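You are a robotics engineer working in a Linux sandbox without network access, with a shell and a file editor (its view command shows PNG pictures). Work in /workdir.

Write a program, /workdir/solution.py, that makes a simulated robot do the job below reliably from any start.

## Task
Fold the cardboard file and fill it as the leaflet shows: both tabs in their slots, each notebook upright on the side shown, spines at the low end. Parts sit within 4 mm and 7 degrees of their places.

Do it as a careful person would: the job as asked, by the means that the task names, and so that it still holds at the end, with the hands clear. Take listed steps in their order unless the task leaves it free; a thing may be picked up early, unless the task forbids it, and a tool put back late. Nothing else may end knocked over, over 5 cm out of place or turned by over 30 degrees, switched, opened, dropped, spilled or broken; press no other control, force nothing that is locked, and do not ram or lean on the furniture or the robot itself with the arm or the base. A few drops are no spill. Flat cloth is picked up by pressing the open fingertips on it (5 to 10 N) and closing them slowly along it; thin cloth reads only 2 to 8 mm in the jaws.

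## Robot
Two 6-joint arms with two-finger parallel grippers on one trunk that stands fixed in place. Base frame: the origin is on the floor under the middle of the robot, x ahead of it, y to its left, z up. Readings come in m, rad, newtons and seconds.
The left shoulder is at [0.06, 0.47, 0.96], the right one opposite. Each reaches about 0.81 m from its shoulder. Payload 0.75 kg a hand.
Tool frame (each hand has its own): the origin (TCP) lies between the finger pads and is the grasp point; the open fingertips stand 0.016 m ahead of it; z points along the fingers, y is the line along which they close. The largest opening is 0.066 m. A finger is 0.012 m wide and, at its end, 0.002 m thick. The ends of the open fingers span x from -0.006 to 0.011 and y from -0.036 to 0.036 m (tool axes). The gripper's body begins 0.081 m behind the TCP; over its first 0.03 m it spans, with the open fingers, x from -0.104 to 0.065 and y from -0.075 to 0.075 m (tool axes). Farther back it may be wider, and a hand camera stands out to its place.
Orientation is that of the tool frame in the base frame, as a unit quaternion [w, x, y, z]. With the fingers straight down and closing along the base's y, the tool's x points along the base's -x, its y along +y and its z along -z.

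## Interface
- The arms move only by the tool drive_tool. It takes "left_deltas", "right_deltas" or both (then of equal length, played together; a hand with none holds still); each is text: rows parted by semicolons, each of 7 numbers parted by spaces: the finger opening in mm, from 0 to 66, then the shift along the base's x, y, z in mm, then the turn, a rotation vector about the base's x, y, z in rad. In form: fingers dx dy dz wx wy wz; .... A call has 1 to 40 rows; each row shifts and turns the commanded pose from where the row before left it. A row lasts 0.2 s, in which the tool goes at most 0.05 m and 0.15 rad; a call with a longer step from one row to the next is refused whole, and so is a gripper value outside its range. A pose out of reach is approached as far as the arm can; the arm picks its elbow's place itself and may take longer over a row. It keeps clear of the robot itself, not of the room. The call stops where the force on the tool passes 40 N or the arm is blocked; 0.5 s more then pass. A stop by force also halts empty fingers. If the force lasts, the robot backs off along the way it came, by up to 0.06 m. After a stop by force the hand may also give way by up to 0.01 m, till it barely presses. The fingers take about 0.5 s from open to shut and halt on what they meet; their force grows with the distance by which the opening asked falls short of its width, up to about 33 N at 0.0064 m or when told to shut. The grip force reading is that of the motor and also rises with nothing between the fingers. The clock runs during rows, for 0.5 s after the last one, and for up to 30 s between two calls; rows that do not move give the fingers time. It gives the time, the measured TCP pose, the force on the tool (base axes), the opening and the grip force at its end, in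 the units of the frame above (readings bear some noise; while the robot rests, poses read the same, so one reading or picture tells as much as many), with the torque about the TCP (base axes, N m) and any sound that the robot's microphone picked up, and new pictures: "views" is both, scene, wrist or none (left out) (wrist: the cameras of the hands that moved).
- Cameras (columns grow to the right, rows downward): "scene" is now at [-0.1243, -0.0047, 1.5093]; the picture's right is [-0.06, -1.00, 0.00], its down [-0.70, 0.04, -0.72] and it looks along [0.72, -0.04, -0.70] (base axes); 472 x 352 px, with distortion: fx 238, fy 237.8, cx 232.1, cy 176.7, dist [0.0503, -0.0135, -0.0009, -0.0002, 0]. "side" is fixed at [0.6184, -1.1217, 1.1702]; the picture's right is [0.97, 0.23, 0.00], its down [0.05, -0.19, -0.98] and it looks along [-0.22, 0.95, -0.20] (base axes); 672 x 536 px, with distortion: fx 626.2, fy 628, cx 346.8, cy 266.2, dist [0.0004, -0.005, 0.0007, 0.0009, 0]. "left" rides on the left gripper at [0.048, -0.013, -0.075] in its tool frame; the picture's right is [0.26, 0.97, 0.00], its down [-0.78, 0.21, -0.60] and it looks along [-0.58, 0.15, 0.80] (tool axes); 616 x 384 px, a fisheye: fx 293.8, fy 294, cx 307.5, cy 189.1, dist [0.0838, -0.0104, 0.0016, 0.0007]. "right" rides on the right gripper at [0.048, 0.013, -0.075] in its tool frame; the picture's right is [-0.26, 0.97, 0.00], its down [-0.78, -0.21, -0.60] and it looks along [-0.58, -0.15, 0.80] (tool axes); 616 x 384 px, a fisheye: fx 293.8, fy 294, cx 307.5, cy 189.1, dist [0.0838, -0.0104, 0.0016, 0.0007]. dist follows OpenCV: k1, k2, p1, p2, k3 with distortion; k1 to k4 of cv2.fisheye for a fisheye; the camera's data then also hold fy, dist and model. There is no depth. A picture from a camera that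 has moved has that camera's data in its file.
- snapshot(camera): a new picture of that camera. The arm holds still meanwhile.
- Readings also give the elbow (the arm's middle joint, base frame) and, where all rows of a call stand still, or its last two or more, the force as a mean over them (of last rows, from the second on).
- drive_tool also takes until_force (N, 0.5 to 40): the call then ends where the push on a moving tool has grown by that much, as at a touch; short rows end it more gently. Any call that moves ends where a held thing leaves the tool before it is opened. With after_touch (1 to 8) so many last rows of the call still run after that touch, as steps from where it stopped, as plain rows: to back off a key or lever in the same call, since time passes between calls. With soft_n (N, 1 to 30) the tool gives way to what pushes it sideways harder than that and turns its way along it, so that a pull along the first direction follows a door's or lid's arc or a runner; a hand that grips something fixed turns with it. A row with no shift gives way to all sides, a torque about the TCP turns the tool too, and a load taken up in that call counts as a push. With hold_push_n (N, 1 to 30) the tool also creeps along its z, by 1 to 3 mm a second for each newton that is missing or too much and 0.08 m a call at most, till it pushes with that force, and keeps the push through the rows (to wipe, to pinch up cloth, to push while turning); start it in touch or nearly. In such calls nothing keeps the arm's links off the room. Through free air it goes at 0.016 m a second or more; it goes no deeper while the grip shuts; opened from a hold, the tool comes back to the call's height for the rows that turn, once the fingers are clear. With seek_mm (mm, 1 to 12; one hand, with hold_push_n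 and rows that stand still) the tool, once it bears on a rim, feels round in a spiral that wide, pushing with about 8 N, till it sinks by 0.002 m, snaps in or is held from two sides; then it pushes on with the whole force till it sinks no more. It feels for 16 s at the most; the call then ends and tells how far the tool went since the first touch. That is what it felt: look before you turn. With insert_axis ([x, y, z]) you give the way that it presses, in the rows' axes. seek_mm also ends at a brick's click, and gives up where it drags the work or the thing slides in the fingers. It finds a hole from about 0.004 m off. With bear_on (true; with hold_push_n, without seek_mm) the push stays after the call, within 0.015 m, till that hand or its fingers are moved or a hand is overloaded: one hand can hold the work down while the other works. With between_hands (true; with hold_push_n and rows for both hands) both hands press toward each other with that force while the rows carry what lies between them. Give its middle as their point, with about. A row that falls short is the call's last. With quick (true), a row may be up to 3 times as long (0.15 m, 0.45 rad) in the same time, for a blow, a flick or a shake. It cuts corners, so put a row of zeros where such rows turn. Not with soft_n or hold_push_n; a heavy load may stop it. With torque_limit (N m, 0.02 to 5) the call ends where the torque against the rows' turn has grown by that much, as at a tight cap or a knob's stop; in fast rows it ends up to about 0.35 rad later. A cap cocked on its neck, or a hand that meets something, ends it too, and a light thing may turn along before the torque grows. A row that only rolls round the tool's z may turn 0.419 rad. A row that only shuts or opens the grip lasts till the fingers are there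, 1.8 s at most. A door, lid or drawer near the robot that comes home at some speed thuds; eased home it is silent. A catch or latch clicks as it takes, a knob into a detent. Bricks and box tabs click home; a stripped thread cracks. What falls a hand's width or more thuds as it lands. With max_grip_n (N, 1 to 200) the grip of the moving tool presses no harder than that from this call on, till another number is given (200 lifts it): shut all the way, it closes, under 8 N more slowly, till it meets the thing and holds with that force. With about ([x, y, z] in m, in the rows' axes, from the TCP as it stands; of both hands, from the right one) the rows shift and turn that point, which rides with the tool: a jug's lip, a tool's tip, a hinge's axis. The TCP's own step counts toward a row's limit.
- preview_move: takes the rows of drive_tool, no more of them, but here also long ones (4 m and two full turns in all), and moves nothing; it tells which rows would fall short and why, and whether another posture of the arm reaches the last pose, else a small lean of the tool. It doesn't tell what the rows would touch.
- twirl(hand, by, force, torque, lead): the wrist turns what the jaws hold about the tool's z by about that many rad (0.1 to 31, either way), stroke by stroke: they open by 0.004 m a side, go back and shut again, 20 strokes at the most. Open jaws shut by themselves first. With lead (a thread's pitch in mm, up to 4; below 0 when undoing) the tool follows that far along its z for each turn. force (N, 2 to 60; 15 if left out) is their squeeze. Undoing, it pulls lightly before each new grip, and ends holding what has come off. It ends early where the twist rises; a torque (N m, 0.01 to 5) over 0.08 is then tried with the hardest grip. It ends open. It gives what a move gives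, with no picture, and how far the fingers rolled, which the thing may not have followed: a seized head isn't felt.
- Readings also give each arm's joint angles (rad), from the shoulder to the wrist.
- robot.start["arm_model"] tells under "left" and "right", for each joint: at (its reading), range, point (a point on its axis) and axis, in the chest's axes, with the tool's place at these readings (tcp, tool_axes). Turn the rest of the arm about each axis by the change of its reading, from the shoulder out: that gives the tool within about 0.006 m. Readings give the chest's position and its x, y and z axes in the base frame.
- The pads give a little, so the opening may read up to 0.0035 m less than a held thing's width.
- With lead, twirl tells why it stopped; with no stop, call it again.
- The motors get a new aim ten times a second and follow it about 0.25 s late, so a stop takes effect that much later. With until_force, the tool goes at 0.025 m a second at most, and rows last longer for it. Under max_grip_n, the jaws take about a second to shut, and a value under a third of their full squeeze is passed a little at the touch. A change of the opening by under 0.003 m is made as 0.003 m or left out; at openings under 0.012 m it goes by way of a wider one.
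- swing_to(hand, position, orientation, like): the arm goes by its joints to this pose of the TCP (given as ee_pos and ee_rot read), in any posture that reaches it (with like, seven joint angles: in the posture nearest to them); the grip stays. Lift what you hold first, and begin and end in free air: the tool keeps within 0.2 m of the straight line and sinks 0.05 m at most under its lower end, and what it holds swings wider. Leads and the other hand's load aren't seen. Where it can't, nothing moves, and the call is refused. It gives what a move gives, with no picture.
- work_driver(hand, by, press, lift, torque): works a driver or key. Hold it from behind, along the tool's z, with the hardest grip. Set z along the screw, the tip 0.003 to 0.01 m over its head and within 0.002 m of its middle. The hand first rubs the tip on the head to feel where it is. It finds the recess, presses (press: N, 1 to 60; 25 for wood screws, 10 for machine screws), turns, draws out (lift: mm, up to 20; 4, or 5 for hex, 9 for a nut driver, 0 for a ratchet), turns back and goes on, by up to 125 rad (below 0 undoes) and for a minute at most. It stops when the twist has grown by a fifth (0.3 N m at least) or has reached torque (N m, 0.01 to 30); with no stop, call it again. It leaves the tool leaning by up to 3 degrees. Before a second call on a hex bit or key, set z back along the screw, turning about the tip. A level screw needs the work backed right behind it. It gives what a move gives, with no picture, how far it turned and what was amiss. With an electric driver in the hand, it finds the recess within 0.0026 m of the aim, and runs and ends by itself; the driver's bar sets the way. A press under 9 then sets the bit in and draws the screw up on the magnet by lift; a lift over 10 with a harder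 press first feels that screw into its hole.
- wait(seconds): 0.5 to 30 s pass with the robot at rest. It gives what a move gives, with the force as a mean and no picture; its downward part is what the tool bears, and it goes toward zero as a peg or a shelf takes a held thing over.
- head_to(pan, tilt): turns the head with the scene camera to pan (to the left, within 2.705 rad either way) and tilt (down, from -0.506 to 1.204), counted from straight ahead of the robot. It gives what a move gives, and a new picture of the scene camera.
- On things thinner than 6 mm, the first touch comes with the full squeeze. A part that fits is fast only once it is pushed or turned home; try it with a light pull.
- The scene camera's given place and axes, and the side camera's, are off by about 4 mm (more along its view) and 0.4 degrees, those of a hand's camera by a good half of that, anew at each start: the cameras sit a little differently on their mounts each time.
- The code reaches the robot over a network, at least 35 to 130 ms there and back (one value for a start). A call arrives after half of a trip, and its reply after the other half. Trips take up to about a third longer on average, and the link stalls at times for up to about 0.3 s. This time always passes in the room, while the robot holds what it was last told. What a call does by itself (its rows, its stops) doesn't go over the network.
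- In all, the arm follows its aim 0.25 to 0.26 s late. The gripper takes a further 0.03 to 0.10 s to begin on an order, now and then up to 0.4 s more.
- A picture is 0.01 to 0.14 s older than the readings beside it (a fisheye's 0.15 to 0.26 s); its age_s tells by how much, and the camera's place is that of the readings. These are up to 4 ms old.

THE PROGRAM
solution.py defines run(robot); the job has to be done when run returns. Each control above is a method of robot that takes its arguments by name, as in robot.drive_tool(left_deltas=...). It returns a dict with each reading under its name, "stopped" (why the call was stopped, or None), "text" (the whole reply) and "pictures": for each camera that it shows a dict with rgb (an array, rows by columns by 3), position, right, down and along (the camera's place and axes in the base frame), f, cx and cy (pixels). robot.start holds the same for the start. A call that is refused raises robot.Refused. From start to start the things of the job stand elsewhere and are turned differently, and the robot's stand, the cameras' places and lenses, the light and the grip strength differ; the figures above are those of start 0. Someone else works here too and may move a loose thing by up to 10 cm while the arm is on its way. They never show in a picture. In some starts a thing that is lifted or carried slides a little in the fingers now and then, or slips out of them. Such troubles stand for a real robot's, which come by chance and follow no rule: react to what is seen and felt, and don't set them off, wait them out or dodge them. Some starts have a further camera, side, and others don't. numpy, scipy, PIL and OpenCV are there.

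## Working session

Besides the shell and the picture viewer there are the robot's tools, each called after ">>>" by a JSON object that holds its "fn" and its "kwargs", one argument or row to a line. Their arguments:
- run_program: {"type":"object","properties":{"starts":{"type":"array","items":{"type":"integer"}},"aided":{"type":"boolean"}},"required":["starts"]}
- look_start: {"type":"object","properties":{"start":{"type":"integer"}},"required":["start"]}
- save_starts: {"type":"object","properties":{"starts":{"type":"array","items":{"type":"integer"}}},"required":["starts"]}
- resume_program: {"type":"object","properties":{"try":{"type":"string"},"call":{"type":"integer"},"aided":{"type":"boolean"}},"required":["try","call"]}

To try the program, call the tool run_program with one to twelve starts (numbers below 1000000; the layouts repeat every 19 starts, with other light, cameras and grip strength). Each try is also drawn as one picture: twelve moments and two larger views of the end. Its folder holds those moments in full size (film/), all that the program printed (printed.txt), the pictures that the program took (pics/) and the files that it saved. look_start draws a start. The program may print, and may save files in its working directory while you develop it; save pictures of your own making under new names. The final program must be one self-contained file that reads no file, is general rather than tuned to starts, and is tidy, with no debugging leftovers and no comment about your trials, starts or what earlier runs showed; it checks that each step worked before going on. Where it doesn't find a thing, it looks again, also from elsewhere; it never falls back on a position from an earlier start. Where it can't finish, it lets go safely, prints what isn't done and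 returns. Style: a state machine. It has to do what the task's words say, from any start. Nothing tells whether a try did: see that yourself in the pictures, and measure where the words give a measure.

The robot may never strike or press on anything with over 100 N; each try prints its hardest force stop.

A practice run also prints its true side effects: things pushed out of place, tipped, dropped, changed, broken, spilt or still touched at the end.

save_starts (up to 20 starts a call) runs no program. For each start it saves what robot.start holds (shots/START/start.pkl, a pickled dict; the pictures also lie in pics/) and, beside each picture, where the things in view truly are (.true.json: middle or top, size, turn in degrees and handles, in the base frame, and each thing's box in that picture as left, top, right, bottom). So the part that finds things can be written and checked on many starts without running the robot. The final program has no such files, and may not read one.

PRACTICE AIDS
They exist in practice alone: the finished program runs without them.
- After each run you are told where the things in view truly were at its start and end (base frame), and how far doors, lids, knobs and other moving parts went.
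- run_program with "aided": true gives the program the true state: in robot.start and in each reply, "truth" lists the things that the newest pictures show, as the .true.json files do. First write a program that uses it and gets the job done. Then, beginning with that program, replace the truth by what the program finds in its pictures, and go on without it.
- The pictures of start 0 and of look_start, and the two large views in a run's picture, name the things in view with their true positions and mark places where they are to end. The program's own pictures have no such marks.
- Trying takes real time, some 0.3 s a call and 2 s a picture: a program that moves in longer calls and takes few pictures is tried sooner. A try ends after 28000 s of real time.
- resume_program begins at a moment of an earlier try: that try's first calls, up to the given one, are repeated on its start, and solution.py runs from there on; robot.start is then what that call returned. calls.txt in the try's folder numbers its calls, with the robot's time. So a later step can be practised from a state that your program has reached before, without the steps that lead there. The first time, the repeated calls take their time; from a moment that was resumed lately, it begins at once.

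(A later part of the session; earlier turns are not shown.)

```bash
cd /workdir; dev/o
```

```text
/workdir/runs/039_start5
begin {} [381. 287. 740.] [-89.   0.  -0.] op 65.6 [-0.2 -0.4 -4.5]
margin 0.41 table 63 1 0
hooked {} [381. 285. 740.] [-89.  -0.  -0.] op 55.1 [ 2.1 -1.3 31.5]
    12.5 [ 0.19 -0.42  1.61 -0.23 -0.25  0.03]
first {'sste': 7} [383. 277. 740.] [-90.  -0.  -0.] op 0.0 [ 1.2  4.  17.1]
    12.5 [ 0.25  8.57 -3.36  0.56  0.36  0.2 ]
back {'sste': 7} [379. 288. 740.] [-90.  -0.  -0.] op 61.5 [-6.   2.3 24.4]
    0.0 [-2.83 -3.08  1.56 -0.37 -0.02 -0.03]
second {'sste': 34} [373. 300. 740.] [-87.   0.  -0.] op 24.8 [ 2.6 -6.8 14.7]
    14.0 [-4.16 -5.29 -2.63  0.12  0.32 -0.49]
w 42 {'sste': 17} [372. 302. 740.] [-86.   0.  -0.] op 37.7 [ 4.1 -8.9 16.9]
    0.0 [-3.58 -8.72  0.6  -0.36  0.02 -0.29]
w 37 {'sste': 17} [372. 303. 740.] [-86.   0.  -0.] op 32.6 [-0.5 -5.9 16.7]
    0.0 [-3.42 -7.89  0.74 -0.36  0.19 -0.23]
w 32 {'sste': 17} [372. 303. 740.] [-86.   0.  -0.] op 27.5 [ 1.3 -6.5 19.4]
    0.1 [-3.46 -7.98  0.61 -0.38  0.25 -0.29]
w 27 {'sste': 17} [372. 303. 740.] [-86.   0.  -0.] op 22.8 [ 4.1 -6.8 21.2]
    0.0 [-3.42 -7.86  0.51 -0.65  0.38 -0.2 ]
w 22 {'sste': 17} [372. 303. 740.] [-86.   0.  -0.] op 17.3 [ 1.9 -6.6 24.2]
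    0.1 [-3.39 -7.99  0.34 -0.39  0.28 -0.22]
free {'sste': 17} [372. 311. 740.] [-84.  -0.  -0.] op 50.0 [-1.5 -0.4 -3.7]
margin 0.33 table 63 1 0
free {'sste': 17, 'fste': 18} [364. 355. 740.] [-81.   0.   0.] op 50.0 [-0.4  0.1 -4.4]
margin 0.57 table 63 0 0
hooked {'sste': 17, 'fste': 18} [363. 358. 740.] [-81.  -0.  -0.] op 42.5 [-2.6  5.8 31.3]
    9.8 [-1.5   5.41  0.33  0.11  0.14  0.32]
first {'ssle': 21, 'sste': 17, 'fste': 18} [363. 355. 740.] [-81.  -0.  -0.] op 41.1 [-5.5  7.6 22.8]
    9.8 [-2.02  7.11 -0.55  0.36  0.33  0.76]
back {'ssle': 5, 'sste': 17, 'fste': 18} [365. 346. 740.] [-81.  -0.  -0.] op 62.6 [ 1.7  2.3 24.3]
    0.7 [-0.39  2.03  0.62  0.21 -0.01 -0.16]
second {'ssle': 41, 'sste': 17, 'fste': 18} [364. 347. 740.] [-81.  -0.  -0.] op 28.9 [-4.3  9.  18.1]
    7.8 [-2.06  7.4  -2.11  0.61  0.46  0.02]
w 42 {'ssle': 16, 'sste': 17, 'fste': 18} [365. 345. 740.] [-81.  -0.  -0.] op 37.1 [-7.  11.1 27.5]
    0.0 [-2.55 11.2   0.41  1.2   1.02  0.05]
w 37 {'ssle': 16, 'sste': 17, 'fste': 18} [365. 343. 740.] [-81.  -0.  -0.] op 32.3 [-7.9 10.4 24.4]
    0.0 [-2.81  9.91  0.37  1.01  0.72  0.5 ]
w 32 {'ssle': 16, 'sste': 17, 'fste': 18} [365. 343. 740.] [-81.  -0.  -0.] op 26.9 [-6.6 10.4 24.1]
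    0.1 [-2.77  9.67  0.22  0.84  0.86  0.6 ]
w 27 {'ssle': 16, 'sste': 17, 'fste': 18} [365. 343. 740.] [-81.  -0.  -0.] op 22.1 [-8.3 11.  24.5]
    0.1 [-2.94  9.25  0.2   1.05  0.89  0.64]
w 22 {'ssle': 16, 'sste': 17, 'fste': 18} [365. 343. 740.] [-80.  -0.  -0.] op 17.0 [-7.2 11.2 25. ]
    0.0 [-2.68  9.31  0.33  1.03  0.94  0.72]
  TEXT ['stopped in row 1 (left hand): the force on the tool passed its limit at 53 N (the readings are from after the stop); the commanded pose is now the measured one']
free {'ssle': 16, 'sste': 17, 'fste': 18} [368. 334. 740.] [-81.  -0.  -0.] op 50.0 [-1.4  1.1 -5. ]
margin 0.35 table 63 0 0
  TEXT ['stopped in row 1 (left hand): the force on the tool passed its limit at 46 N (the readings are from after the stop); the commanded pose is now the measured one']
  TEXT ['stopped in row 2 (left hand): the force on the tool passed its limit at 53 N (the readings are from after the stop); the commanded pose is now the measured one']
free {'ssle': 16, 'fsle': 4, 'sste': 17, 'fste': 18} [374. 309. 740.] [-80.  -0.   0.] op 49.6 [-1.9  1.1 -4.7]
MARK ears 97 156.1
```

```bash
cd /workdir; ls; ls dev; wc -l dev/*.py; cat dev/lib.py; cat dev/bot.py
```

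```text
dev
pics
runs
shots
solution.py
start0
__pycache__
a.png
an1.py
an2.py
an3.py
an4.py
blank.py
bot.py
fit0.py
geo.py
lib.py
m_left0.png
m_left1.png
m_scene0.png
m_scene1.png
m_side0.png
m_side1.png
o
plan.py
show.py
t1.py
top.py
   29 dev/an1.py
   36 dev/an2.py
   20 dev/an3.py
   24 dev/an4.py
   61 dev/blank.py
  130 dev/bot.py
   63 dev/fit0.py
   35 dev/geo.py
   64 dev/lib.py
  132 dev/plan.py
   19 dev/show.py
    7 dev/t1.py
   15 dev/top.py
  635 total
import numpy as np, pickle, time
from scipy.spatial.transform import Rotation as Ro
def q2R(q): return Ro.from_quat([q[1],q[2],q[3],q[0]]).as_matrix()
def R2q(R):
    q=Ro.from_matrix(R).as_quat(); return [float(q[3]),float(q[0]),float(q[1]),float(q[2])]
def rv(v): return Ro.from_rotvec(v).as_matrix()
def logR(R): return Ro.from_matrix(R).as_rotvec()
def Rx(a): return rv([a,0,0])
def Ry(a): return rv([0,a,0])
def Rz(a): return rv([0,0,a])
def T(R=np.eye(3),p=(0,0,0)):
    M=np.eye(4); M[:3,:3]=R; M[:3,3]=p; return M
def inv(M): return T(M[:3,:3].T,-M[:3,:3].T@M[:3,3])
DOWN=np.diag([-1.,1,-1])
def unit(v): v=np.asarray(v,float); return v/np.linalg.norm(v)
def frame_zy(z,y):
    z=unit(z); y=unit(np.asarray(y,float)-z*np.dot(y,z)); return np.array([np.cross(y,z),y,z]).T
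SH={'left':np.array([0.06,0.47,0.96]),'right':np.array([0.06,-0.47,0.96])}
SG={'left':np.array([-1,1,1,-1,1,-1.]),'right':np.ones(6)}
LO=np.array([-3.05,-1.815,0.035,-3.05,-1.83,-3.05]); HI=np.array([3.05,1.22,3.106,3.05,2.199,3.05])
L2=np.hypot(0.3,0.06); A2=np.arctan2(0.06,0.3); L3=0.3; L6=0.1997
def q6(q7): return np.array([q7[i] for i in (0,1,3,4,5,6)])
def q7(q): return [float(q[0]),float(q[1]),0.0]+[float(x) for x in q[2:]]
def chain(h,q):
    q=q*SG[h]; R1=Rz(q[0]); R2=R1@Ry(q[1]); e=SH[h]+R2@[0.06,0,0.3]; R3=R2@Ry(q[2]); w=e+R3@[0,0,L3]
    R4=R3@Rz(q[3]); R5=R4@Ry(q[4]); R6=R5@Rz(q[5]); p=w+R6@[0,0,L6]
    ax=np.array([[0,0,1.],R1[:,1],R1[:,1],R3[:,2],R4[:,1],R5[:,2]])*SG[h][:,None]
    pts=np.array([SH[h],SH[h],e,w,w,w])
    return T(R6,p),ax,pts
def fk(h,q): return chain(h,q)[0]
def jac(h,q):
    M,ax,pts=chain(h,q); return np.vstack([np.cross(ax,M[:3,3]-pts).T,ax.T])
def ik(h,M):
    w=M[:3,3]-L6*M[:3,2]-SH[h]; d=np.linalg.norm(w)
    c=(d*d-L2*L2-L3*L3)/(2*L2*L3)
    if abs(c)>1: return []
    b=np.arccos(c); a1=np.arctan2(w[1],w[0]); el=np.arctan2(np.hypot(w[0],w[1]),w[2])
    a2=el-np.arctan2(L3*np.sin(b),L2+L3*np.cos(b))-A2; a3=b+A2
    Rw=(Rz(a1)@Ry(a2+a3)).T@M[:3,:3]; out=[]
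    for s in (1,-1):
        a5=s*np.arccos(np.clip(Rw[2,2],-1,1)); a4=np.arctan2(s*Rw[1,2],s*Rw[0,2]); a6=np.arctan2(s*Rw[2,1],-s*Rw[2,0])
        q=np.array([a1,a2,a3,a4,a5,a6])*SG[h]
        if np.all(q>LO) and np.all(q<HI): out.append(q)
    return out
def pose(r,h): return T(q2R(r[h+'_ee_rot']),r[h+'_ee_pos'])
def diff(A,B):
    return np.r_[(A[:3,3]-B[:3,3])*1000,np.degrees(logR(A[:3,:3]@B[:3,:3].T))]
np.set_printoptions(precision=2,suppress=True,linewidth=200)
if __name__=='__main__':
    for s in range(4):
        d=pickle.load(open(f'/workdir/shots/{s}/start.pkl','rb'))
        for h in SH:
            m=d['arm_model'][h]; q=q6(m['at']); M=fk(h,q)
            print(h,diff(M,pose(d,h)),diff(M,T(np.array(m['tool_axes']).T,np.array(m['tcp'])+[0,0,.96])),[x-q for x in ik(h,M)][0])
            p=d['pictures'][h]; C=T(np.array([p['right'],p['down'],p['along']]).T,p['position'])
            print(np.round(inv(pose(d,h))@C,4)[:3].tolist(),p['f'],p['fy'],p['cx'],p['cy'],p['dist'].tolist())
def torque(h,q,com=(-0.015,0,-0.13),mh=0.9):
    M,ax,pts=chain(h,q); g=np.array([0,0,-9.81]); t=np.zeros(6)
    for k,p,m in [(2,.6*pts[2]+.4*pts[1],0.8),(3,.5*pts[3]+.5*pts[2],0.75),(6,M[:3,3]+M[:3,:3]@com,mh)]:
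        t[:k]+=(ax[:k]*np.cross(p-pts[:k],g*m)).sum(1)
    return t
def near(h,M,q):
    s=ik(h,M)
    return min(s,key=lambda x:abs(x-q).sum()) if s else None
import sys; sys.path.insert(0,'/workdir/dev')
from lib import *
def interp(A,B,t):
    return T(rv(logR(B[:3,:3]@A[:3,:3].T)*t)@A[:3,:3],A[:3,3]+t*(B[:3,3]-A[:3,3]))
def camT(p): return T(np.array([p['right'],p['down'],p['along']]).T,p['position'])
SAG=np.array([0,2.9,2.0,10,8,0])*1e-3
COMP=np.array([2.3,2.9,2.0,10,8,0])*1e-3
F0=np.array([3,8,9.5,5,6.5,4.5])*1e-3; F1=np.array([0,1.2,0,0,0,0])*1e-3
OFF5={'left':np.radians([-1.35,0.2,-0.95,3.3,1.65,-0.25]),'right':np.radians([0.2,0.3,0,-1.2,0.1,-0.5])}
class Arm:
    def __init__(s,b,h):
        s.b=b; s.h=h; s.off=np.zeros(6); s.dir=np.zeros(6); s.bias=np.zeros(6); s.load=np.zeros(3); s.cmd=pose(b.last,h); s.goal=s.q(); s.open=b.last[h+'_opening']*1000
    def q(s):
        q=q6(s.b.last[s.h+'_joint angles']); J=jac(s.h,q)[:3]; e=np.array(s.b.last[s.h+'_ee_pos'])-fk(s.h,q)[:3,3]
        return q+np.linalg.solve(J.T@J+np.eye(6)*0.02,J.T@e)
    def pose(s): return fk(s.h,s.q()+s.off)
    def aim(s): return fk(s.h,s.goal+s.off)
    def force(s): return np.array(s.b.last[s.h+'_ft_force'])
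    def ff(s,q,d):
        t=torque(s.h,q); tl=jac(s.h,q)[:3].T@s.load; k=0.6*np.clip(tl/3,-1,1); d=k+(1-abs(k))*d; return q-SAG*t+COMP*tl+d*(F0+F1*abs(t+tl))+s.bias
    def path(s,goals,v=0.02,w=0.1):
        A=s.aim(); out=[]
        for B in goals:
            n=max(1,int(np.ceil(max(np.linalg.norm(B[:3,3]-A[:3,3])/v,np.linalg.norm(logR(B[:3,:3]@A[:3,:3].T))/w))))
            out+=[interp(A,B,(i+1)/n) for i in range(n)]; A=B
        return out
    def rows(s,path,op):
        rows=[]; op=np.broadcast_to(s.open if op is None else op,len(path))
        for M,o in zip(path,op):
            q=near(s.h,M,s.goal+s.off)
            if q is None: raise RuntimeError('no ik %s %s'%(s.h,M[:3,3]))
            q=q-s.off; s.dir=np.clip(s.dir+(q-s.goal)/0.0015,-1,1); s.goal=q
            C=fk(s.h,s.ff(q,s.dir)); d=C[:3,3]-s.cmd[:3,3]; a=logR(C[:3,:3]@s.cmd[:3,:3].T)
            k=min(1,0.049/max(np.linalg.norm(d),1e-9),0.148/max(np.linalg.norm(a),1e-9)); d*=k; a*=k
            s.cmd=T(rv(a)@s.cmd[:3,:3],s.cmd[:3,3]+d); rows.append([o,*d*1000,*a]); s.open=o
        return rows
    def swing(s,M,q=None):
        if q is None:
            qs=sorted(ik(s.h,M),key=lambda q:abs(q[3])+0.3*abs(q[5])); q=qs[0]
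        q=q-s.off; s.dir=np.clip((q-s.q())/0.01,-1,1); s.goal=q; qc=s.ff(q,s.dir); s.cmd=fk(s.h,qc)
        s.b.last=s.b.r.swing_to(hand=s.h,position=s.cmd[:3,3].tolist(),orientation=R2q(s.cmd[:3,:3]),like=q7(qc))
    def move(s,*goals,op=None,v=0.02,w=0.1,**kw):
        return s.b.play({s.h:s.rows(s.path(goals,v,w),op)},**kw)
    def fix(s,n=2,tol=0.0012):
        for i in range(n):
            M=s.aim(); 
            if np.linalg.norm(s.pose()[:3,3]-M[:3,3])<tol: break
            q=s.q(); e=s.goal-q; same=e*s.dir>0
            s.bias+=np.where(same,e,0.5*e*0); s.dir=np.where(same|(abs(e)<0.0015),s.dir,np.sign(e)); s.bias-=np.where(~same&(abs(e)>=0.0015),0,0)
            s.move(M)
    def press(s,f,n=4):
        f=np.array(f,float); rows=[]; M=s.aim(); f0=s.load.copy(); tl=jac(s.h,s.goal)[:3].T@(f-f0); d0=s.dir.copy()
        d1=np.where(abs(COMP*tl)>0.001,np.sign(tl),d0)
        for i in range(n):
            s.load=f0+(f-f0)*(i+1)/n; s.dir=d0+(d1-d0)*(i+1)/n; rows+=s.rows([M],None)
        return s.b.play({s.h:rows})
    def grip(s,op,**kw): s.open=op; return s.b.play({s.h:[[op,0,0,0,0,0,0]]},**kw)
    def err(s): return diff(s.pose(),s.aim())
class Bot:
    def __init__(s,robot,off=None):
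        s.r=robot; s.last=robot.start; s.shots=[]; s.arm={h:Arm(s,h) for h in SH}; s.L=s.arm['left']; s.R=s.arm['right']; s.out=open('out.txt','w',buffering=1); s.n=0
        if off:
            for h in SH: s.arm[h].off=off[h]
    def mark(s,name,**extra):
        s.wait(0.5); n=s.r._n
        pickle.dump(({h:{k:v for k,v in vars(a).items() if k!='b'} for h,a in s.arm.items()},extra),open(name+'.mark','wb')); s.pr('MARK',name,n,s.last['time_s'])
    def load(s,run,name):
        import glob
        st,extra=pickle.load(open(glob.glob('/workdir/runs/%s*/%s.mark'%(run,name))[0],'rb'))
        for h in st: vars(s.arm[h]).update(st[h])
        return extra
    def pr(s,*a): print(*a,file=s.out)
    def play(s,rows,**kw):
        n=max(len(r) for r in rows.values())
        rows={h:r+[[r[-1][0],0,0,0,0,0,0]]*(n-len(r)) for h,r in rows.items()}
        for i in range(0,n,40):
            txt={h+'_deltas':'; '.join('%.1f %.3f %.3f %.3f %.6f %.6f %.6f'%tuple(r) for r in rr[i:i+40]) for h,rr in rows.items()}
            s.last=s.r.drive_tool(**txt,**kw); s.n+=1
            extra=[l for l in s.last['text'].split('\n') if not l.startswith(('time_s','left_','right_','chest','head','stops so')) and 'joints allow' not in l]
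            if extra: s.pr('  TEXT',extra)
            if s.last['stopped']:
                for h in rows:
                    a=s.arm[h]; a.cmd=pose(s.last,h); a.goal=a.q()
                break
        return s.last
    def wait(s,t=0.5): s.last=s.r.wait(seconds=t)
    def snap(s,cam):
        r=s.r.snapshot(camera=cam); s.shots.append((cam,{**s.last,**r})); s.truth={t['name'].replace('cardboard file','').strip():t for t in r.get('truth',[])}; return r['pictures'][cam]
    def angles(s,tag='',cam='side'):
        s.snap(cam); t=s.truth; ab=lambda n:''.join(w[0] for w in n.split())
        s.pr(tag,{ab(n):round(x['now']) for n,x in t.items() if 'now' in x and abs(x['now'])>0.6},(t['']['centre'],t['']['yaw'],t['']['tilt']) if '' in t else None)
    def save(s): pickle.dump((None,s.shots,s.r.start),open('log.pkl','wb'))
def tool(F,p,z,y,tip=(0,0,0.016)):
    R=F[:3,:3]@frame_zy(z,y); return T(R,F[:3,:3]@(np.array(p)/1000)+F[:3,3]-R@np.array(tip))
def dirv(az,pitch): az,pitch=np.radians([az,pitch]); return np.array([np.cos(az)*np.cos(pitch),np.sin(az)*np.cos(pitch),-np.sin(pitch)])
def local(F,M,tip=(0,0,0.016)): return (inv(F)@M@np.r_[tip,1])[:3]*1000
def touch(b,A,P,z,F,tip=(0,0,0.016),step=2.5,verbose=False):
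    A.move(P(z),v=0.008); z0=local(F,A.pose(),tip)[2]-z; prev=z0
    while z>-15:
        z-=step; A.move(P(z),v=0.005); m=local(F,A.pose(),tip)[2]
        if m-z-z0>2.0: break
    b.pr('touch',A.h,'cmd',z,'meas',local(F,A.pose(),tip),'contact cmd',m-z0,A.force()); return m-z0

def trueF(b):
    from fit0 import file_true
    F=file_true({('cardboard file '+k).strip():v for k,v in b.truth.items()}); F[2,3]=0.74; return F
def hinge(p,axis,a): return T(p=np.array(p)/1000)@T(rv(np.radians(a)*np.array(axis,float)))@T(p=-np.array(p)/1000)
def pt(M,p): return (M@np.r_[np.array(p)/1000,1])[:3]*1000
def track(h,path,q0):
    qs=[q0]
    for M in path:
        q=near(h,M,qs[-1])
        if q is None or abs(q-qs[-1]).max()>0.6: return None
        qs.append(q)
    return np.array(qs)
def dense(goals,v=0.02,w=0.1):
    out=[goals[0]]; A=goals[0]
    for B in goals[1:]:
        n=max(1,int(np.ceil(max(np.linalg.norm(B[:3,3]-A[:3,3])/v,np.linalg.norm(logR(B[:3,:3]@A[:3,:3].T))/w))))
        out+=[interp(A,B,(i+1)/n) for i in range(n)]; A=B
    return out
FLIP=T(Rz(np.pi))
def options(h,goals,flips=(0,1)):
    out=[]
    for f in flips:
        path=dense([M@FLIP if f else M for M in goals])
        for q0 in ik(h,path[0]):
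            qs=track(h,path,q0)
            if qs is not None: out.append((round(float(min((qs-LO).min(),(HI-qs).min(),abs(qs[:,4]).min(),qs[:,2].min()-0.3)),2),f,q0))
    return sorted(out,key=lambda o:-o[0])
```

```bash
cd /workdir; cat dev/blank.py; cat dev/plan.py; cat solution.py
```

```text
from bot import *
# name: parent, hinge point, axis, outline (flat, mm)
def strip(x0,x1,w0,w1): return [(x0,-w0),(x1,-w1),(x1,w1),(x0,w0)]
PAN={'base':(None,None,None,strip(-97.3,97.2,31.5,31.5))}
for n,s in (('f',-1),('s',1)):
    m=lambda o:[(x,s*y) for x,y in o]
    PAN[n+'s']=('base',(0,s*31.5),(s,0,0),m([(-94,31.5),(-94,89.3),(58.5,152.7),(94,152.7),(94,31.5)]))
    PAN[n+'ste']=(n+'s',(94,0),(0,-1,0),m([(94,35),(94,149.5),(121.5,138.7),(121.5,39),(117.5,35)]))
    PAN[n+'sle']=(n+'s',(-94,0),(0,1,0),m([(-94,35),(-94,87.5),(-121.4,75.5),(-121.4,39),(-117.5,35)]))
for n,s,x in (('t',1,(97.2,218.1,225,343.8)),('l',-1,(-97.3,-155.4,-162.2,-218.3))):
    PAN[n+'ow']=('base',(x[0],0),(0,-s,0),strip(x[0],x[1],33,33))
    PAN[n+'wt']=(n+'ow',(x[1],0),(0,-s,0),strip(x[1],x[2],28.7,28.7))
    PAN[n+'iw']=(n+'wt',(x[2],0),(0,-s,0),strip(x[2],x[3],28.8,25.6))
def frame(name,ang):
    par,p,ax,_=PAN[name]
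    if par is None: return np.eye(4)
    return frame(par,ang)@hinge((*p,1.5),ax,ang.get(name,0))
ab=lambda n:''.join(w[0] for w in n.split())
def state(b,cam='side'):
    """true base frame and hinge angles from the aid"""
    b.snap(cam); ang=dict(getattr(b,'ang',{})); t=b.truth
    ang.update({ab(n):x['now'] for n,x in t.items() if 'now' in x}); b.ang=ang
    A=[];B=[];U=[];V=[]
    for n,x in t.items():
        k=ab(n) or 'base'
        if k not in PAN or 'leaflet' in n: continue
        if k=='base': A.append([0,0,1.5]); B.append(x['centre'])
        else:
            par,p,ax,o=PAN[k]; M=frame(k,ang); U.append(M[:3,:3]@ax); V.append(x['axis'])
            if k in PIV: A.append(pt(M,PIV[k])); B.append(x['pivot'])
    A=np.array(A)/1000; B=np.array(B); a0,b0=A.mean(0),B.mean(0)
    R=Ro.align_vectors(np.vstack([B-b0,0.1*np.array(V)]),np.vstack([A-a0,0.1*np.array(U)]))[0].as_matrix()
    return T(R,b0-R@a0),ang
PIV={k:(*v[1],1.5) for k,v in PAN.items() if v[0]}
PIV.update(fste=(94,-92.8,1.5),sste=(94,92.8,1.5),fsle=(-94,-61.2,1.5),ssle=(-94,61.2,1.5))
def G(p,z,y=(0,0,1),tip=0.016): return tool(np.eye(4),p,z,y,(0,0,tip))
def show(b,tag):
    F,ang=state(b); b.pr(tag,{k:round(v) for k,v in ang.items() if abs(v)>0.7},(F[:3,3]*1000).round(0),Ro.from_matrix(F[:3,:3]).as_euler('ZYX',degrees=True).round(0),'op %.1f'%(b.last['left_opening']*1000),b.L.force()); return F,ang
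def start(b,A,goals,flips=(0,1),up=0.0):
    """pick the wrist posture for a path, swing to its first pose; gives the flip"""
    o=options(A.h,goals,flips); b.pr('opts',[(x[0],x[1]) for x in o]); X=FLIP if o[0][1] else np.eye(4)
    A.swing(goals[0]@X,o[0][2]); return X
def back(M,d): return M@T(p=(0,0,-d/1000))
def up(M,d): return T(p=(0,0,d/1000))@M
def place(x,y,yaw): return T(Rz(np.radians(yaw)),(x,y,0.74))
def under(M,q,op,z=4.0):
    """same orientation, with the lower fingertip at world point q, z mm over the table"""
    n=M[:3,1]*np.sign(M[2,1]); tip=np.array([q[0],q[1],0.74+z/1000]); return T(M[:3,:3],tip+n*op/2000-M[:3,2]*0.016)
def ear(b,name,F,a,W,q,gam,t0=40,t1=135,W2=None):
    L=b.L; e=1 if name[2]=='t' else -1; s=1 if name[0]=='s' else -1
    g=G((e*q[0],s*q[1],1.5),(-e*np.cos(np.radians(gam)),-s*np.sin(np.radians(gam)),0))
    P=lambda F,t:F@frame(name,{**a,name:t})@g
    U=under(P(F,t0),pt(F@frame(name,a),(e*(q[0]+4),s*(q[1]+2),0))/1000,26); h=unit(U[:3,2]*[1,1,0])
    U0=T(p=-0.03*h)@U
    X=start(b,L,[up(U0,70),U0,U,P(F,t0),P(W,t0),P(W,90),P(W,t1)]); g=g@X; U=U@X; U0=U0@X
    L.move(U0,op=26); L.move(U,v=0.008); show(b,'under')
    L.move(*[interp(U,P(F,t0),k) for k in (.25,.5,.75,1,1,1)],op=[20,14,8,0,0,0],v=1); show(b,'grip')
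    L.move(P(W,t0))
    for t in (70,100,120,t1):
        L.move(P(W,t-10),P(W,t)); show(b,'fold %d'%t)
    b.wait(2); L.move(P(W,110),P(W,85),*([P(W2,85)] if W2 is not None else [])); L.grip(24); L.move(back(L.aim(),70)); return show(b,'free')
from blank import *
def vik(h,M):
    """joints (2 branches, ..., 6), elbow, wrist, reach margin"""
    R=M[...,:3,:3]; wr=M[...,:3,3]-L6*R[...,2]; w=wr-SH[h]; d2=(w*w).sum(-1)
    b=np.arccos(np.clip((d2-L2*L2-L3*L3)/(2*L2*L3),-1,1)); a1=np.arctan2(w[...,1],w[...,0]); el=np.arctan2(np.hypot(w[...,0],w[...,1]),w[...,2])
    e=el-np.arctan2(L3*np.sin(b),L2+L3*np.cos(b)); a2=e-A2; a3=b+A2; c1,s1,c,s=np.cos(a1),np.sin(a1),np.cos(a2+a3),np.sin(a2+a3)
    B=np.stack([np.stack([c1*c,s1*c,-s],-1),np.stack([-s1,c1,0*s],-1),np.stack([c1*s,s1*s,c],-1)],-2); W=B@R
    q=np.stack([np.stack([a1,a2,a3,np.arctan2(k*W[...,1,2],k*W[...,0,2]),k*np.arccos(np.clip(W[...,2,2],-1,1)),np.arctan2(k*W[...,2,1],-k*W[...,2,0])],-1) for k in (1,-1)])*SG[h]
    return q,SH[h]+L2*np.stack([c1*np.sin(e),s1*np.sin(e),np.cos(e)],-1),wr,b
BALL=np.array([(0,-.055,-.095,.026),(0,.055,-.095,.026),(0,0,-.095,.026),(-.08,0,-.1,.03),(.048,0,-.078,.022),(0,0,-.14,.04),(0,0,-.2,.045),(0,0,-.045,.028)])
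def boxd(P,B,half):
    Q=abs((P-B[:3,3])@B[:3,:3])-half
    return np.linalg.norm(np.maximum(Q,0),axis=-1)+np.minimum(Q.max(-1),0)
PLAT=(T(p=(-0.1,0,0.7)),np.array([.275,.62,.13]))
def score(h,M,obs):
    """M (...,n,4,4) -> margin (2,...) in rad; 20 mm of room counts 0.3"""
    q,el,wr,b=vik(h,M)
    m=np.minimum(np.minimum(q-LO,HI-q).min(-1),np.minimum(abs(q[...,4]),b-0.25)).min(-1)
    m=np.where(abs(np.diff(q,axis=-2)).max((-1,-2))>1.0,-1,m)
    P=np.einsum('...ij,kj->...ki',M[...,:3,:3],BALL[:,:3])+M[...,None,:3,3]
    P=np.concatenate([P,np.stack([wr+(el-wr)*t for t in (.25,.5)],-2)],-2); r=np.r_[BALL[:,3],.04,.04]
    d=np.min([boxd(P,*o) for o in obs+[PLAT]]+[np.hypot(*(P[...,:2]-SH[h][:2]).T).T-0.09+np.maximum(P[...,2]-1.0,0)],0)-r
    return np.minimum(m,15*d.min((-1,-2))),(P[...,2]-0.74-r)[...,:7].min((-1,-2)),q
def outline(a): return np.array([pt(frame(k,a),(*p,1.5)) for k,v in PAN.items() for p in v[3]])/1000
def room(W,a,obs):
    P=np.einsum('...ij,kj->...ki',W[...,:3,:3],outline(a))+W[...,None,:3,3]
    return np.min([boxd(P,*o) for o in obs+[PLAT]],0).min(-1)
OBS5=[(T(Rz(np.radians(-100))@Rx(np.radians(-28)),(0.715,0.017,0.873)),np.array([.21,.01,.15])),(T(Rz(np.radians(-5)),(0.374,-0.331,0.85)),np.array([.085,.085,.11])),(T(p=(0.8,0.4,0.76)),np.array([.1,.12,.02]))]
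GRID=np.array([place(x,y,t) for x in np.arange(.26,.56,.025) for y in np.arange(0,.5,.025) for t in range(-140,-19,10)])
def best_place(goals,a,obs=OBS5,h='left',F=None):
    path=np.array(dense(goals,0.04,0.2)); Ws=GRID[room(GRID,a,obs)>0.025]
    s=np.array([score(h,Ws[:,None]@(path@X),obs)[0] for X in (np.eye(4),FLIP)]).max((0,1)); c=np.minimum(s,0.45)
    if F is not None: c=c-0.5*np.linalg.norm(Ws[:,:3,3]-F[:3,3],axis=1)-0.1*np.linalg.norm(Ws[:,:3,0]-F[:3,0],axis=1)
    k=c.argmax(); return Ws[k],s[k],(s>0.25).sum()
def begin(b,A,goals,obs=OBS5):
    path=np.array(dense(goals,0.04,0.2)); r=[score(A.h,path@X,obs) for X in (np.eye(4),FLIP)]; s=np.array([x[0] for x in r])
    f,k=np.unravel_index(s.argmax(),s.shape); b.pr('margin %.2f table %.0f'%(s.max(),r[f][1]*1000),f,k); X=FLIP if f else np.eye(4)
    A.swing(goals[0]@X,r[f][2][k,0]); return X
def xyt(W): return np.round([W[0,3],W[1,3],np.degrees(np.arctan2(W[1,0],W[0,0]))],2)
def grasp_path(name,a,q,gam,t0,t1,edge=None):
    """face grip: q flat tip point, gam flat azimuth of the tool"""
    g=G((*q,1.5),(np.cos(np.radians(gam)),np.sin(np.radians(gam)),0)); P=lambda t:frame(name,{**a,name:t})@g
    return [up(back(P(t0),40),60),back(P(t0),40)]+[P(t) for t in np.linspace(t0,t1,5)]
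if __name__=='__main__':
    a=dict(fs=17,ss=17)
    for n,q,gs,t1 in (('ssle',(-101,60),(-35,-20,0),130),('fsle',(-101,-60),(35,20,0),130),('sste',(101,110),(-145,-160,180),130),('fste',(101,-110),(145,160,180),130),('ss',(20,90),(-90,-70),100),('fs',(20,-90),(90,70),100)):
        for g in gs:
            t=time.time(); W,s,k=best_place(grasp_path(n,a,q,g,42,t1),a,F=place(.38,.24,-90)); print(n,g,xyt(W),round(s,2),k,round(time.time()-t,1))
def marg(h,goals,obs=OBS5):
    path=np.array(dense(goals,0.04,0.2)); return max(score(h,path@X,obs)[0].max() for X in (np.eye(4),FLIP))
def foldop(b,name,F,a,q,gam,t0,t1,W=None,W2=None,rel=None,op=26,lift=True,hold=2):
    """q: flat tip point, gam: flat azimuth of the tool"""
    L=b.L; W=F if W is None else W; W2=W if W2 is None else W2; rel=0.62*t1 if rel is None else rel
    d=np.array([np.cos(np.radians(gam)),np.sin(np.radians(gam)),0]); g=G((*q,1.5),d)
    P=lambda F,t:F@frame(name,{**a,name:t})@g
    if lift:
        c=pt(F@frame(name,a),(*(np.array(q)-4*d[:2]),0))/1000; U=under(P(F,t0),c,op,max(4,c[2]*1000-750)); U0=T(p=-0.03*unit(U[:3,2]*[1,1,0]))@U; pre=[up(U0,70),U0,U]
    else: U=P(F,t0); pre=[back(U,60),back(U,30),U]
    X=begin(b,L,pre+[P(F,t0)]+[P(W,t) for t in np.linspace(t0,t1,5)]+[P(W,rel),P(W2,rel),back(P(W2,rel),60)]); g=g@X; U=U@X
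    L.move(pre[1]@X,op=op); L.move(U,v=0.008)
    L.move(*[interp(U,P(F,t0),k) for k in (.25,.5,.75,1,1,1)],op=np.array([.77,.55,.3,0,0,0])*op,v=1); show(b,'grip')
    L.move(P(W,t0)); L.move(*[P(W,t) for t in np.linspace(t0,t1,10)]); show(b,'fold %d'%t1)
    b.wait(hold); L.move(*[P(W,t) for t in np.linspace(t1,rel,5)],P(W2,rel)); L.grip(24); L.move(back(L.aim(),60),up(back(L.aim(),60),40)); return show(b,'free '+name)

def flatten(b,F,X0,half=28):
    L=b.L; P=lambda z:tool(F,(X0,0,z),(0,0,-1),(1,0,0)); X=begin(b,L,[P(80),P(0)])
    L.move(P(50)@X,op=2*half); L.move(P(3)@X,v=0.006); L.press((0,0,-10)); show(b,'pressed'); b.wait(2); L.press((0,0,0)); L.move(P(80)@X); return show(b,'flat')

def jaw(F,a,c):
    """tool with its fingertips at a and c (mm in F)"""
    a,c=np.array(a,float),np.array(c,float); y=unit(c-a); return tool(F,(a+c)/2,np.array([0,0,-1.])+y*y[2],y)
def hook(b,F,H,u,r,d,es,press=18,grip=12,gap=5,zb=0.3):
    """H hinge point (xy), u outward direction, r flap length, d finger A inside the hinge"""
    L=b.L; u=np.r_[unit(u),0]; H=np.r_[H,0.]; Z=np.array([0,0,1.])
    a=H-d*u+3*Z; c=lambda e,g=0:H+(r+g)*(np.cos(np.radians(e))*u+np.sin(np.radians(e))*Z)+zb*Z
    P0=jaw(F,a,c(0,gap)); X=begin(b,L,[up(P0,60),P0]+[jaw(F,a,c(e)) for e in es])
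    L.move(up(P0,15)@X,op=d+r+gap); z=touch(b,L,lambda z:up(P0,z-1.5)@X,9,F); dz=z-1.5; b.pr('dz',dz)
    L.move(up(P0,dz)@X); L.press((0,0,-press)); L.grip(0,max_grip_n=grip); w=b.last['left_opening']*1000; show(b,'hooked')
    for e in es:
        L.move(up(jaw(F,a,c(e)),dz)@X,w=0.04); show(b,'e %d'%e); b.pr('   chord %.1f'%np.linalg.norm(c(e)-a),b.last['left_grasp_force'],L.err())
        if b.last['left_grasp_force']<3: break
    b.wait(2); L.load[:]=0; L.move(up(L.aim(),3),op=min(66,b.last['left_opening']*1000+30)); L.move(up(L.aim(),70)); return show(b,'free')

def hook(b,F,H,u,r,d,es,press=24,sq=4,gap=5,zb=0.0,verbose=True):
    L=b.L; u=np.r_[unit(u),0]; H=np.r_[H,0.]; Z=np.array([0,0,1.])
    a=H-d*u+3*Z; c=lambda e,g=0:H+(r+g)*(np.cos(np.radians(e))*u+np.sin(np.radians(e))*Z)+zb*Z
    P0=jaw(F,a,c(0,gap)); X=begin(b,L,[up(P0,60),P0]+[jaw(F,a,c(e)) for e in es])
    L.move(up(P0,15)@X,op=d+r+gap); z=touch(b,L,lambda z:up(P0,z-1.5)@X,9,F); dz=z-1.5
    L.move(up(P0,dz)@X); L.press((0,0,-press)); L.grip(d+r-sq,max_grip_n=200); w=b.last['left_opening']*1000; show(b,'hooked')
    for e in es:
        L.move(up(jaw(F,a,c(e)),dz)@X,w=0.04,op=np.linalg.norm(c(e)-a)-sq)
        if verbose: show(b,'e %d'%e); b.pr('   chord %.1f'%np.linalg.norm(c(e)-a),b.last['left_grasp_force'],L.err())
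    b.wait(2); L.load[:]=0; L.move(up(L.aim(),3),op=66); L.move(up(L.aim(),70)); return show(b,'free')

def hook(b,F,H,u,r,d,e1,press=24,grip=14,gap=5,zb=0.0,w=0.05):
    L=b.L; u=np.r_[unit(u),0]; H=np.r_[H,0.]; Z=np.array([0,0,1.])
    a=H-d*u+3*Z; c=lambda e,g=0:H+(r+g)*(np.cos(np.radians(e))*u+np.sin(np.radians(e))*Z)+zb*Z
    es=np.linspace(0,e1,6); P0=jaw(F,a,c(0,gap)); X=begin(b,L,[up(P0,60),P0]+[jaw(F,a,c(e)) for e in es])
    op=d+r+gap; L.move(up(P0,15)@X,op=op); L.move(up(P0,1)@X,v=0.004)
    still=lambda o,n:[[o,0,0,0,0,0,0]]*n
    rows=still(op,6)+still(0,1)+L.rows(L.path([up(jaw(F,a,c(e)),1)@X for e in es[1:]],0.02,w),0)+still(0,10)
    t=b.last['time_s']; b.play({'left':rows},hold_push_n=press,max_grip_n=grip); b.pr(len(rows),b.last['time_s']-t,b.last['left_grasp_force'],L.err()); show(b,'hooked')
    L.cmd=pose(b.last,'left'); L.goal=L.q()
    L.grip(66); L.move(up(L.aim(),70)); b.pr(L.err()); return show(b,'free')

def hook(b,F,H,u,r,d,es,press=24,grip=14,gap=5,zb=0.0,verbose=True):
    L=b.L; u=np.r_[unit(u),0]; H=np.r_[H,0.]; Z=np.array([0,0,1.])
    a=H-d*u+3*Z; c=lambda e,g=0:H+(r+g)*(np.cos(np.radians(e))*u+np.sin(np.radians(e))*Z)+zb*Z
    P0=jaw(F,a,c(0,gap)); X=begin(b,L,[up(P0,60),P0]+[jaw(F,a,c(e)) for e in es])
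    L.move(up(P0,15)@X,op=d+r+gap); z=touch(b,L,lambda z:up(P0,z-1.5)@X,9,F); dz=z-1.5
    L.move(up(P0,dz)@X); L.press((0,0,-press)); L.grip(0,max_grip_n=grip); show(b,'hooked')
    for e in es:
        L.move(up(jaw(F,a,c(e)),dz)@X,w=0.04)
        if verbose: show(b,'e %d'%e); b.pr('   chord %.1f'%np.linalg.norm(c(e)-a),b.last['left_grasp_force'],L.err())
        if b.last['left_grasp_force']<3 or b.last['left_opening']<0.01: break
    b.wait(2); L.load[:]=0; L.move(up(L.aim(),5),op=b.last['left_opening']*1000+8); L.move(up(L.aim(),70)); return show(b,'free')

def earop(b,F,name,press=24,grip=14,d=28,gap=7,verbose=True):
    L=b.L; e_=1 if name[2]=='t' else -1; s=1 if name[0]=='s' else -1; r=27.5
    u=np.array([e_,0,0.]); H=np.array([94*e_,s*(95 if e_>0 else 58),0.]); Z=np.array([0,0,1.]); a=H-d*u+3*Z
    c=lambda e,g=0:H+(r+g)*(np.cos(np.radians(e))*u+np.sin(np.radians(e))*Z)-0.5*Z
    P0=jaw(F,a,c(0,gap)); X=begin(b,L,[up(P0,60),P0,jaw(F,a,c(60))]); P=lambda p:up(jaw(F,a,p),1)@X
    say=(lambda t:(show(b,t),b.pr('   ',b.last['left_grasp_force'],L.err()))) if verbose else lambda t:0
    L.move(up(P0,15)@X,op=d+r+gap); L.move(P(c(0,gap)),v=0.004); L.press((0,0,-press))
    L.grip(0,max_grip_n=grip); say('hooked')
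    L.move(P(c(27)),w=0.04); b.wait(1); say('first')
    L.move(P(c(0,gap)),op=d+r+gap,w=0.06); say('back')
    L.grip(0,max_grip_n=grip); L.move(P(c(30)),P(c(60)),w=0.05); say('second')
    v=unit(c(60)-a); ws=[42,37,32,27,22]
    for w in ws:
        L.move(P(a+w*v),op=w-2,max_grip_n=20); say('w %d'%w)
    b.wait(2); L.load[:]=0; L.move(up(P(a+50*v),4),op=50,v=0.005); L.move(up(L.aim(),70)); return show(b,'free')
import sys; sys.path.insert(0,'/workdir/dev')
from plan import *
def run(robot):
    b=Bot(robot,OFF5); L,R=b.L,b.R
    b.load('033','flat'); F,a=show(b,'begin')
    F,a=earop(b,F,'sste',grip=15)
    F,a=earop(b,F,'fste',grip=15,verbose=False)
    F,a=earop(b,F,'ssle',press=20,grip=12)
    F,a=earop(b,F,'fsle',press=20,grip=12,verbose=False); b.mark('ears')
```

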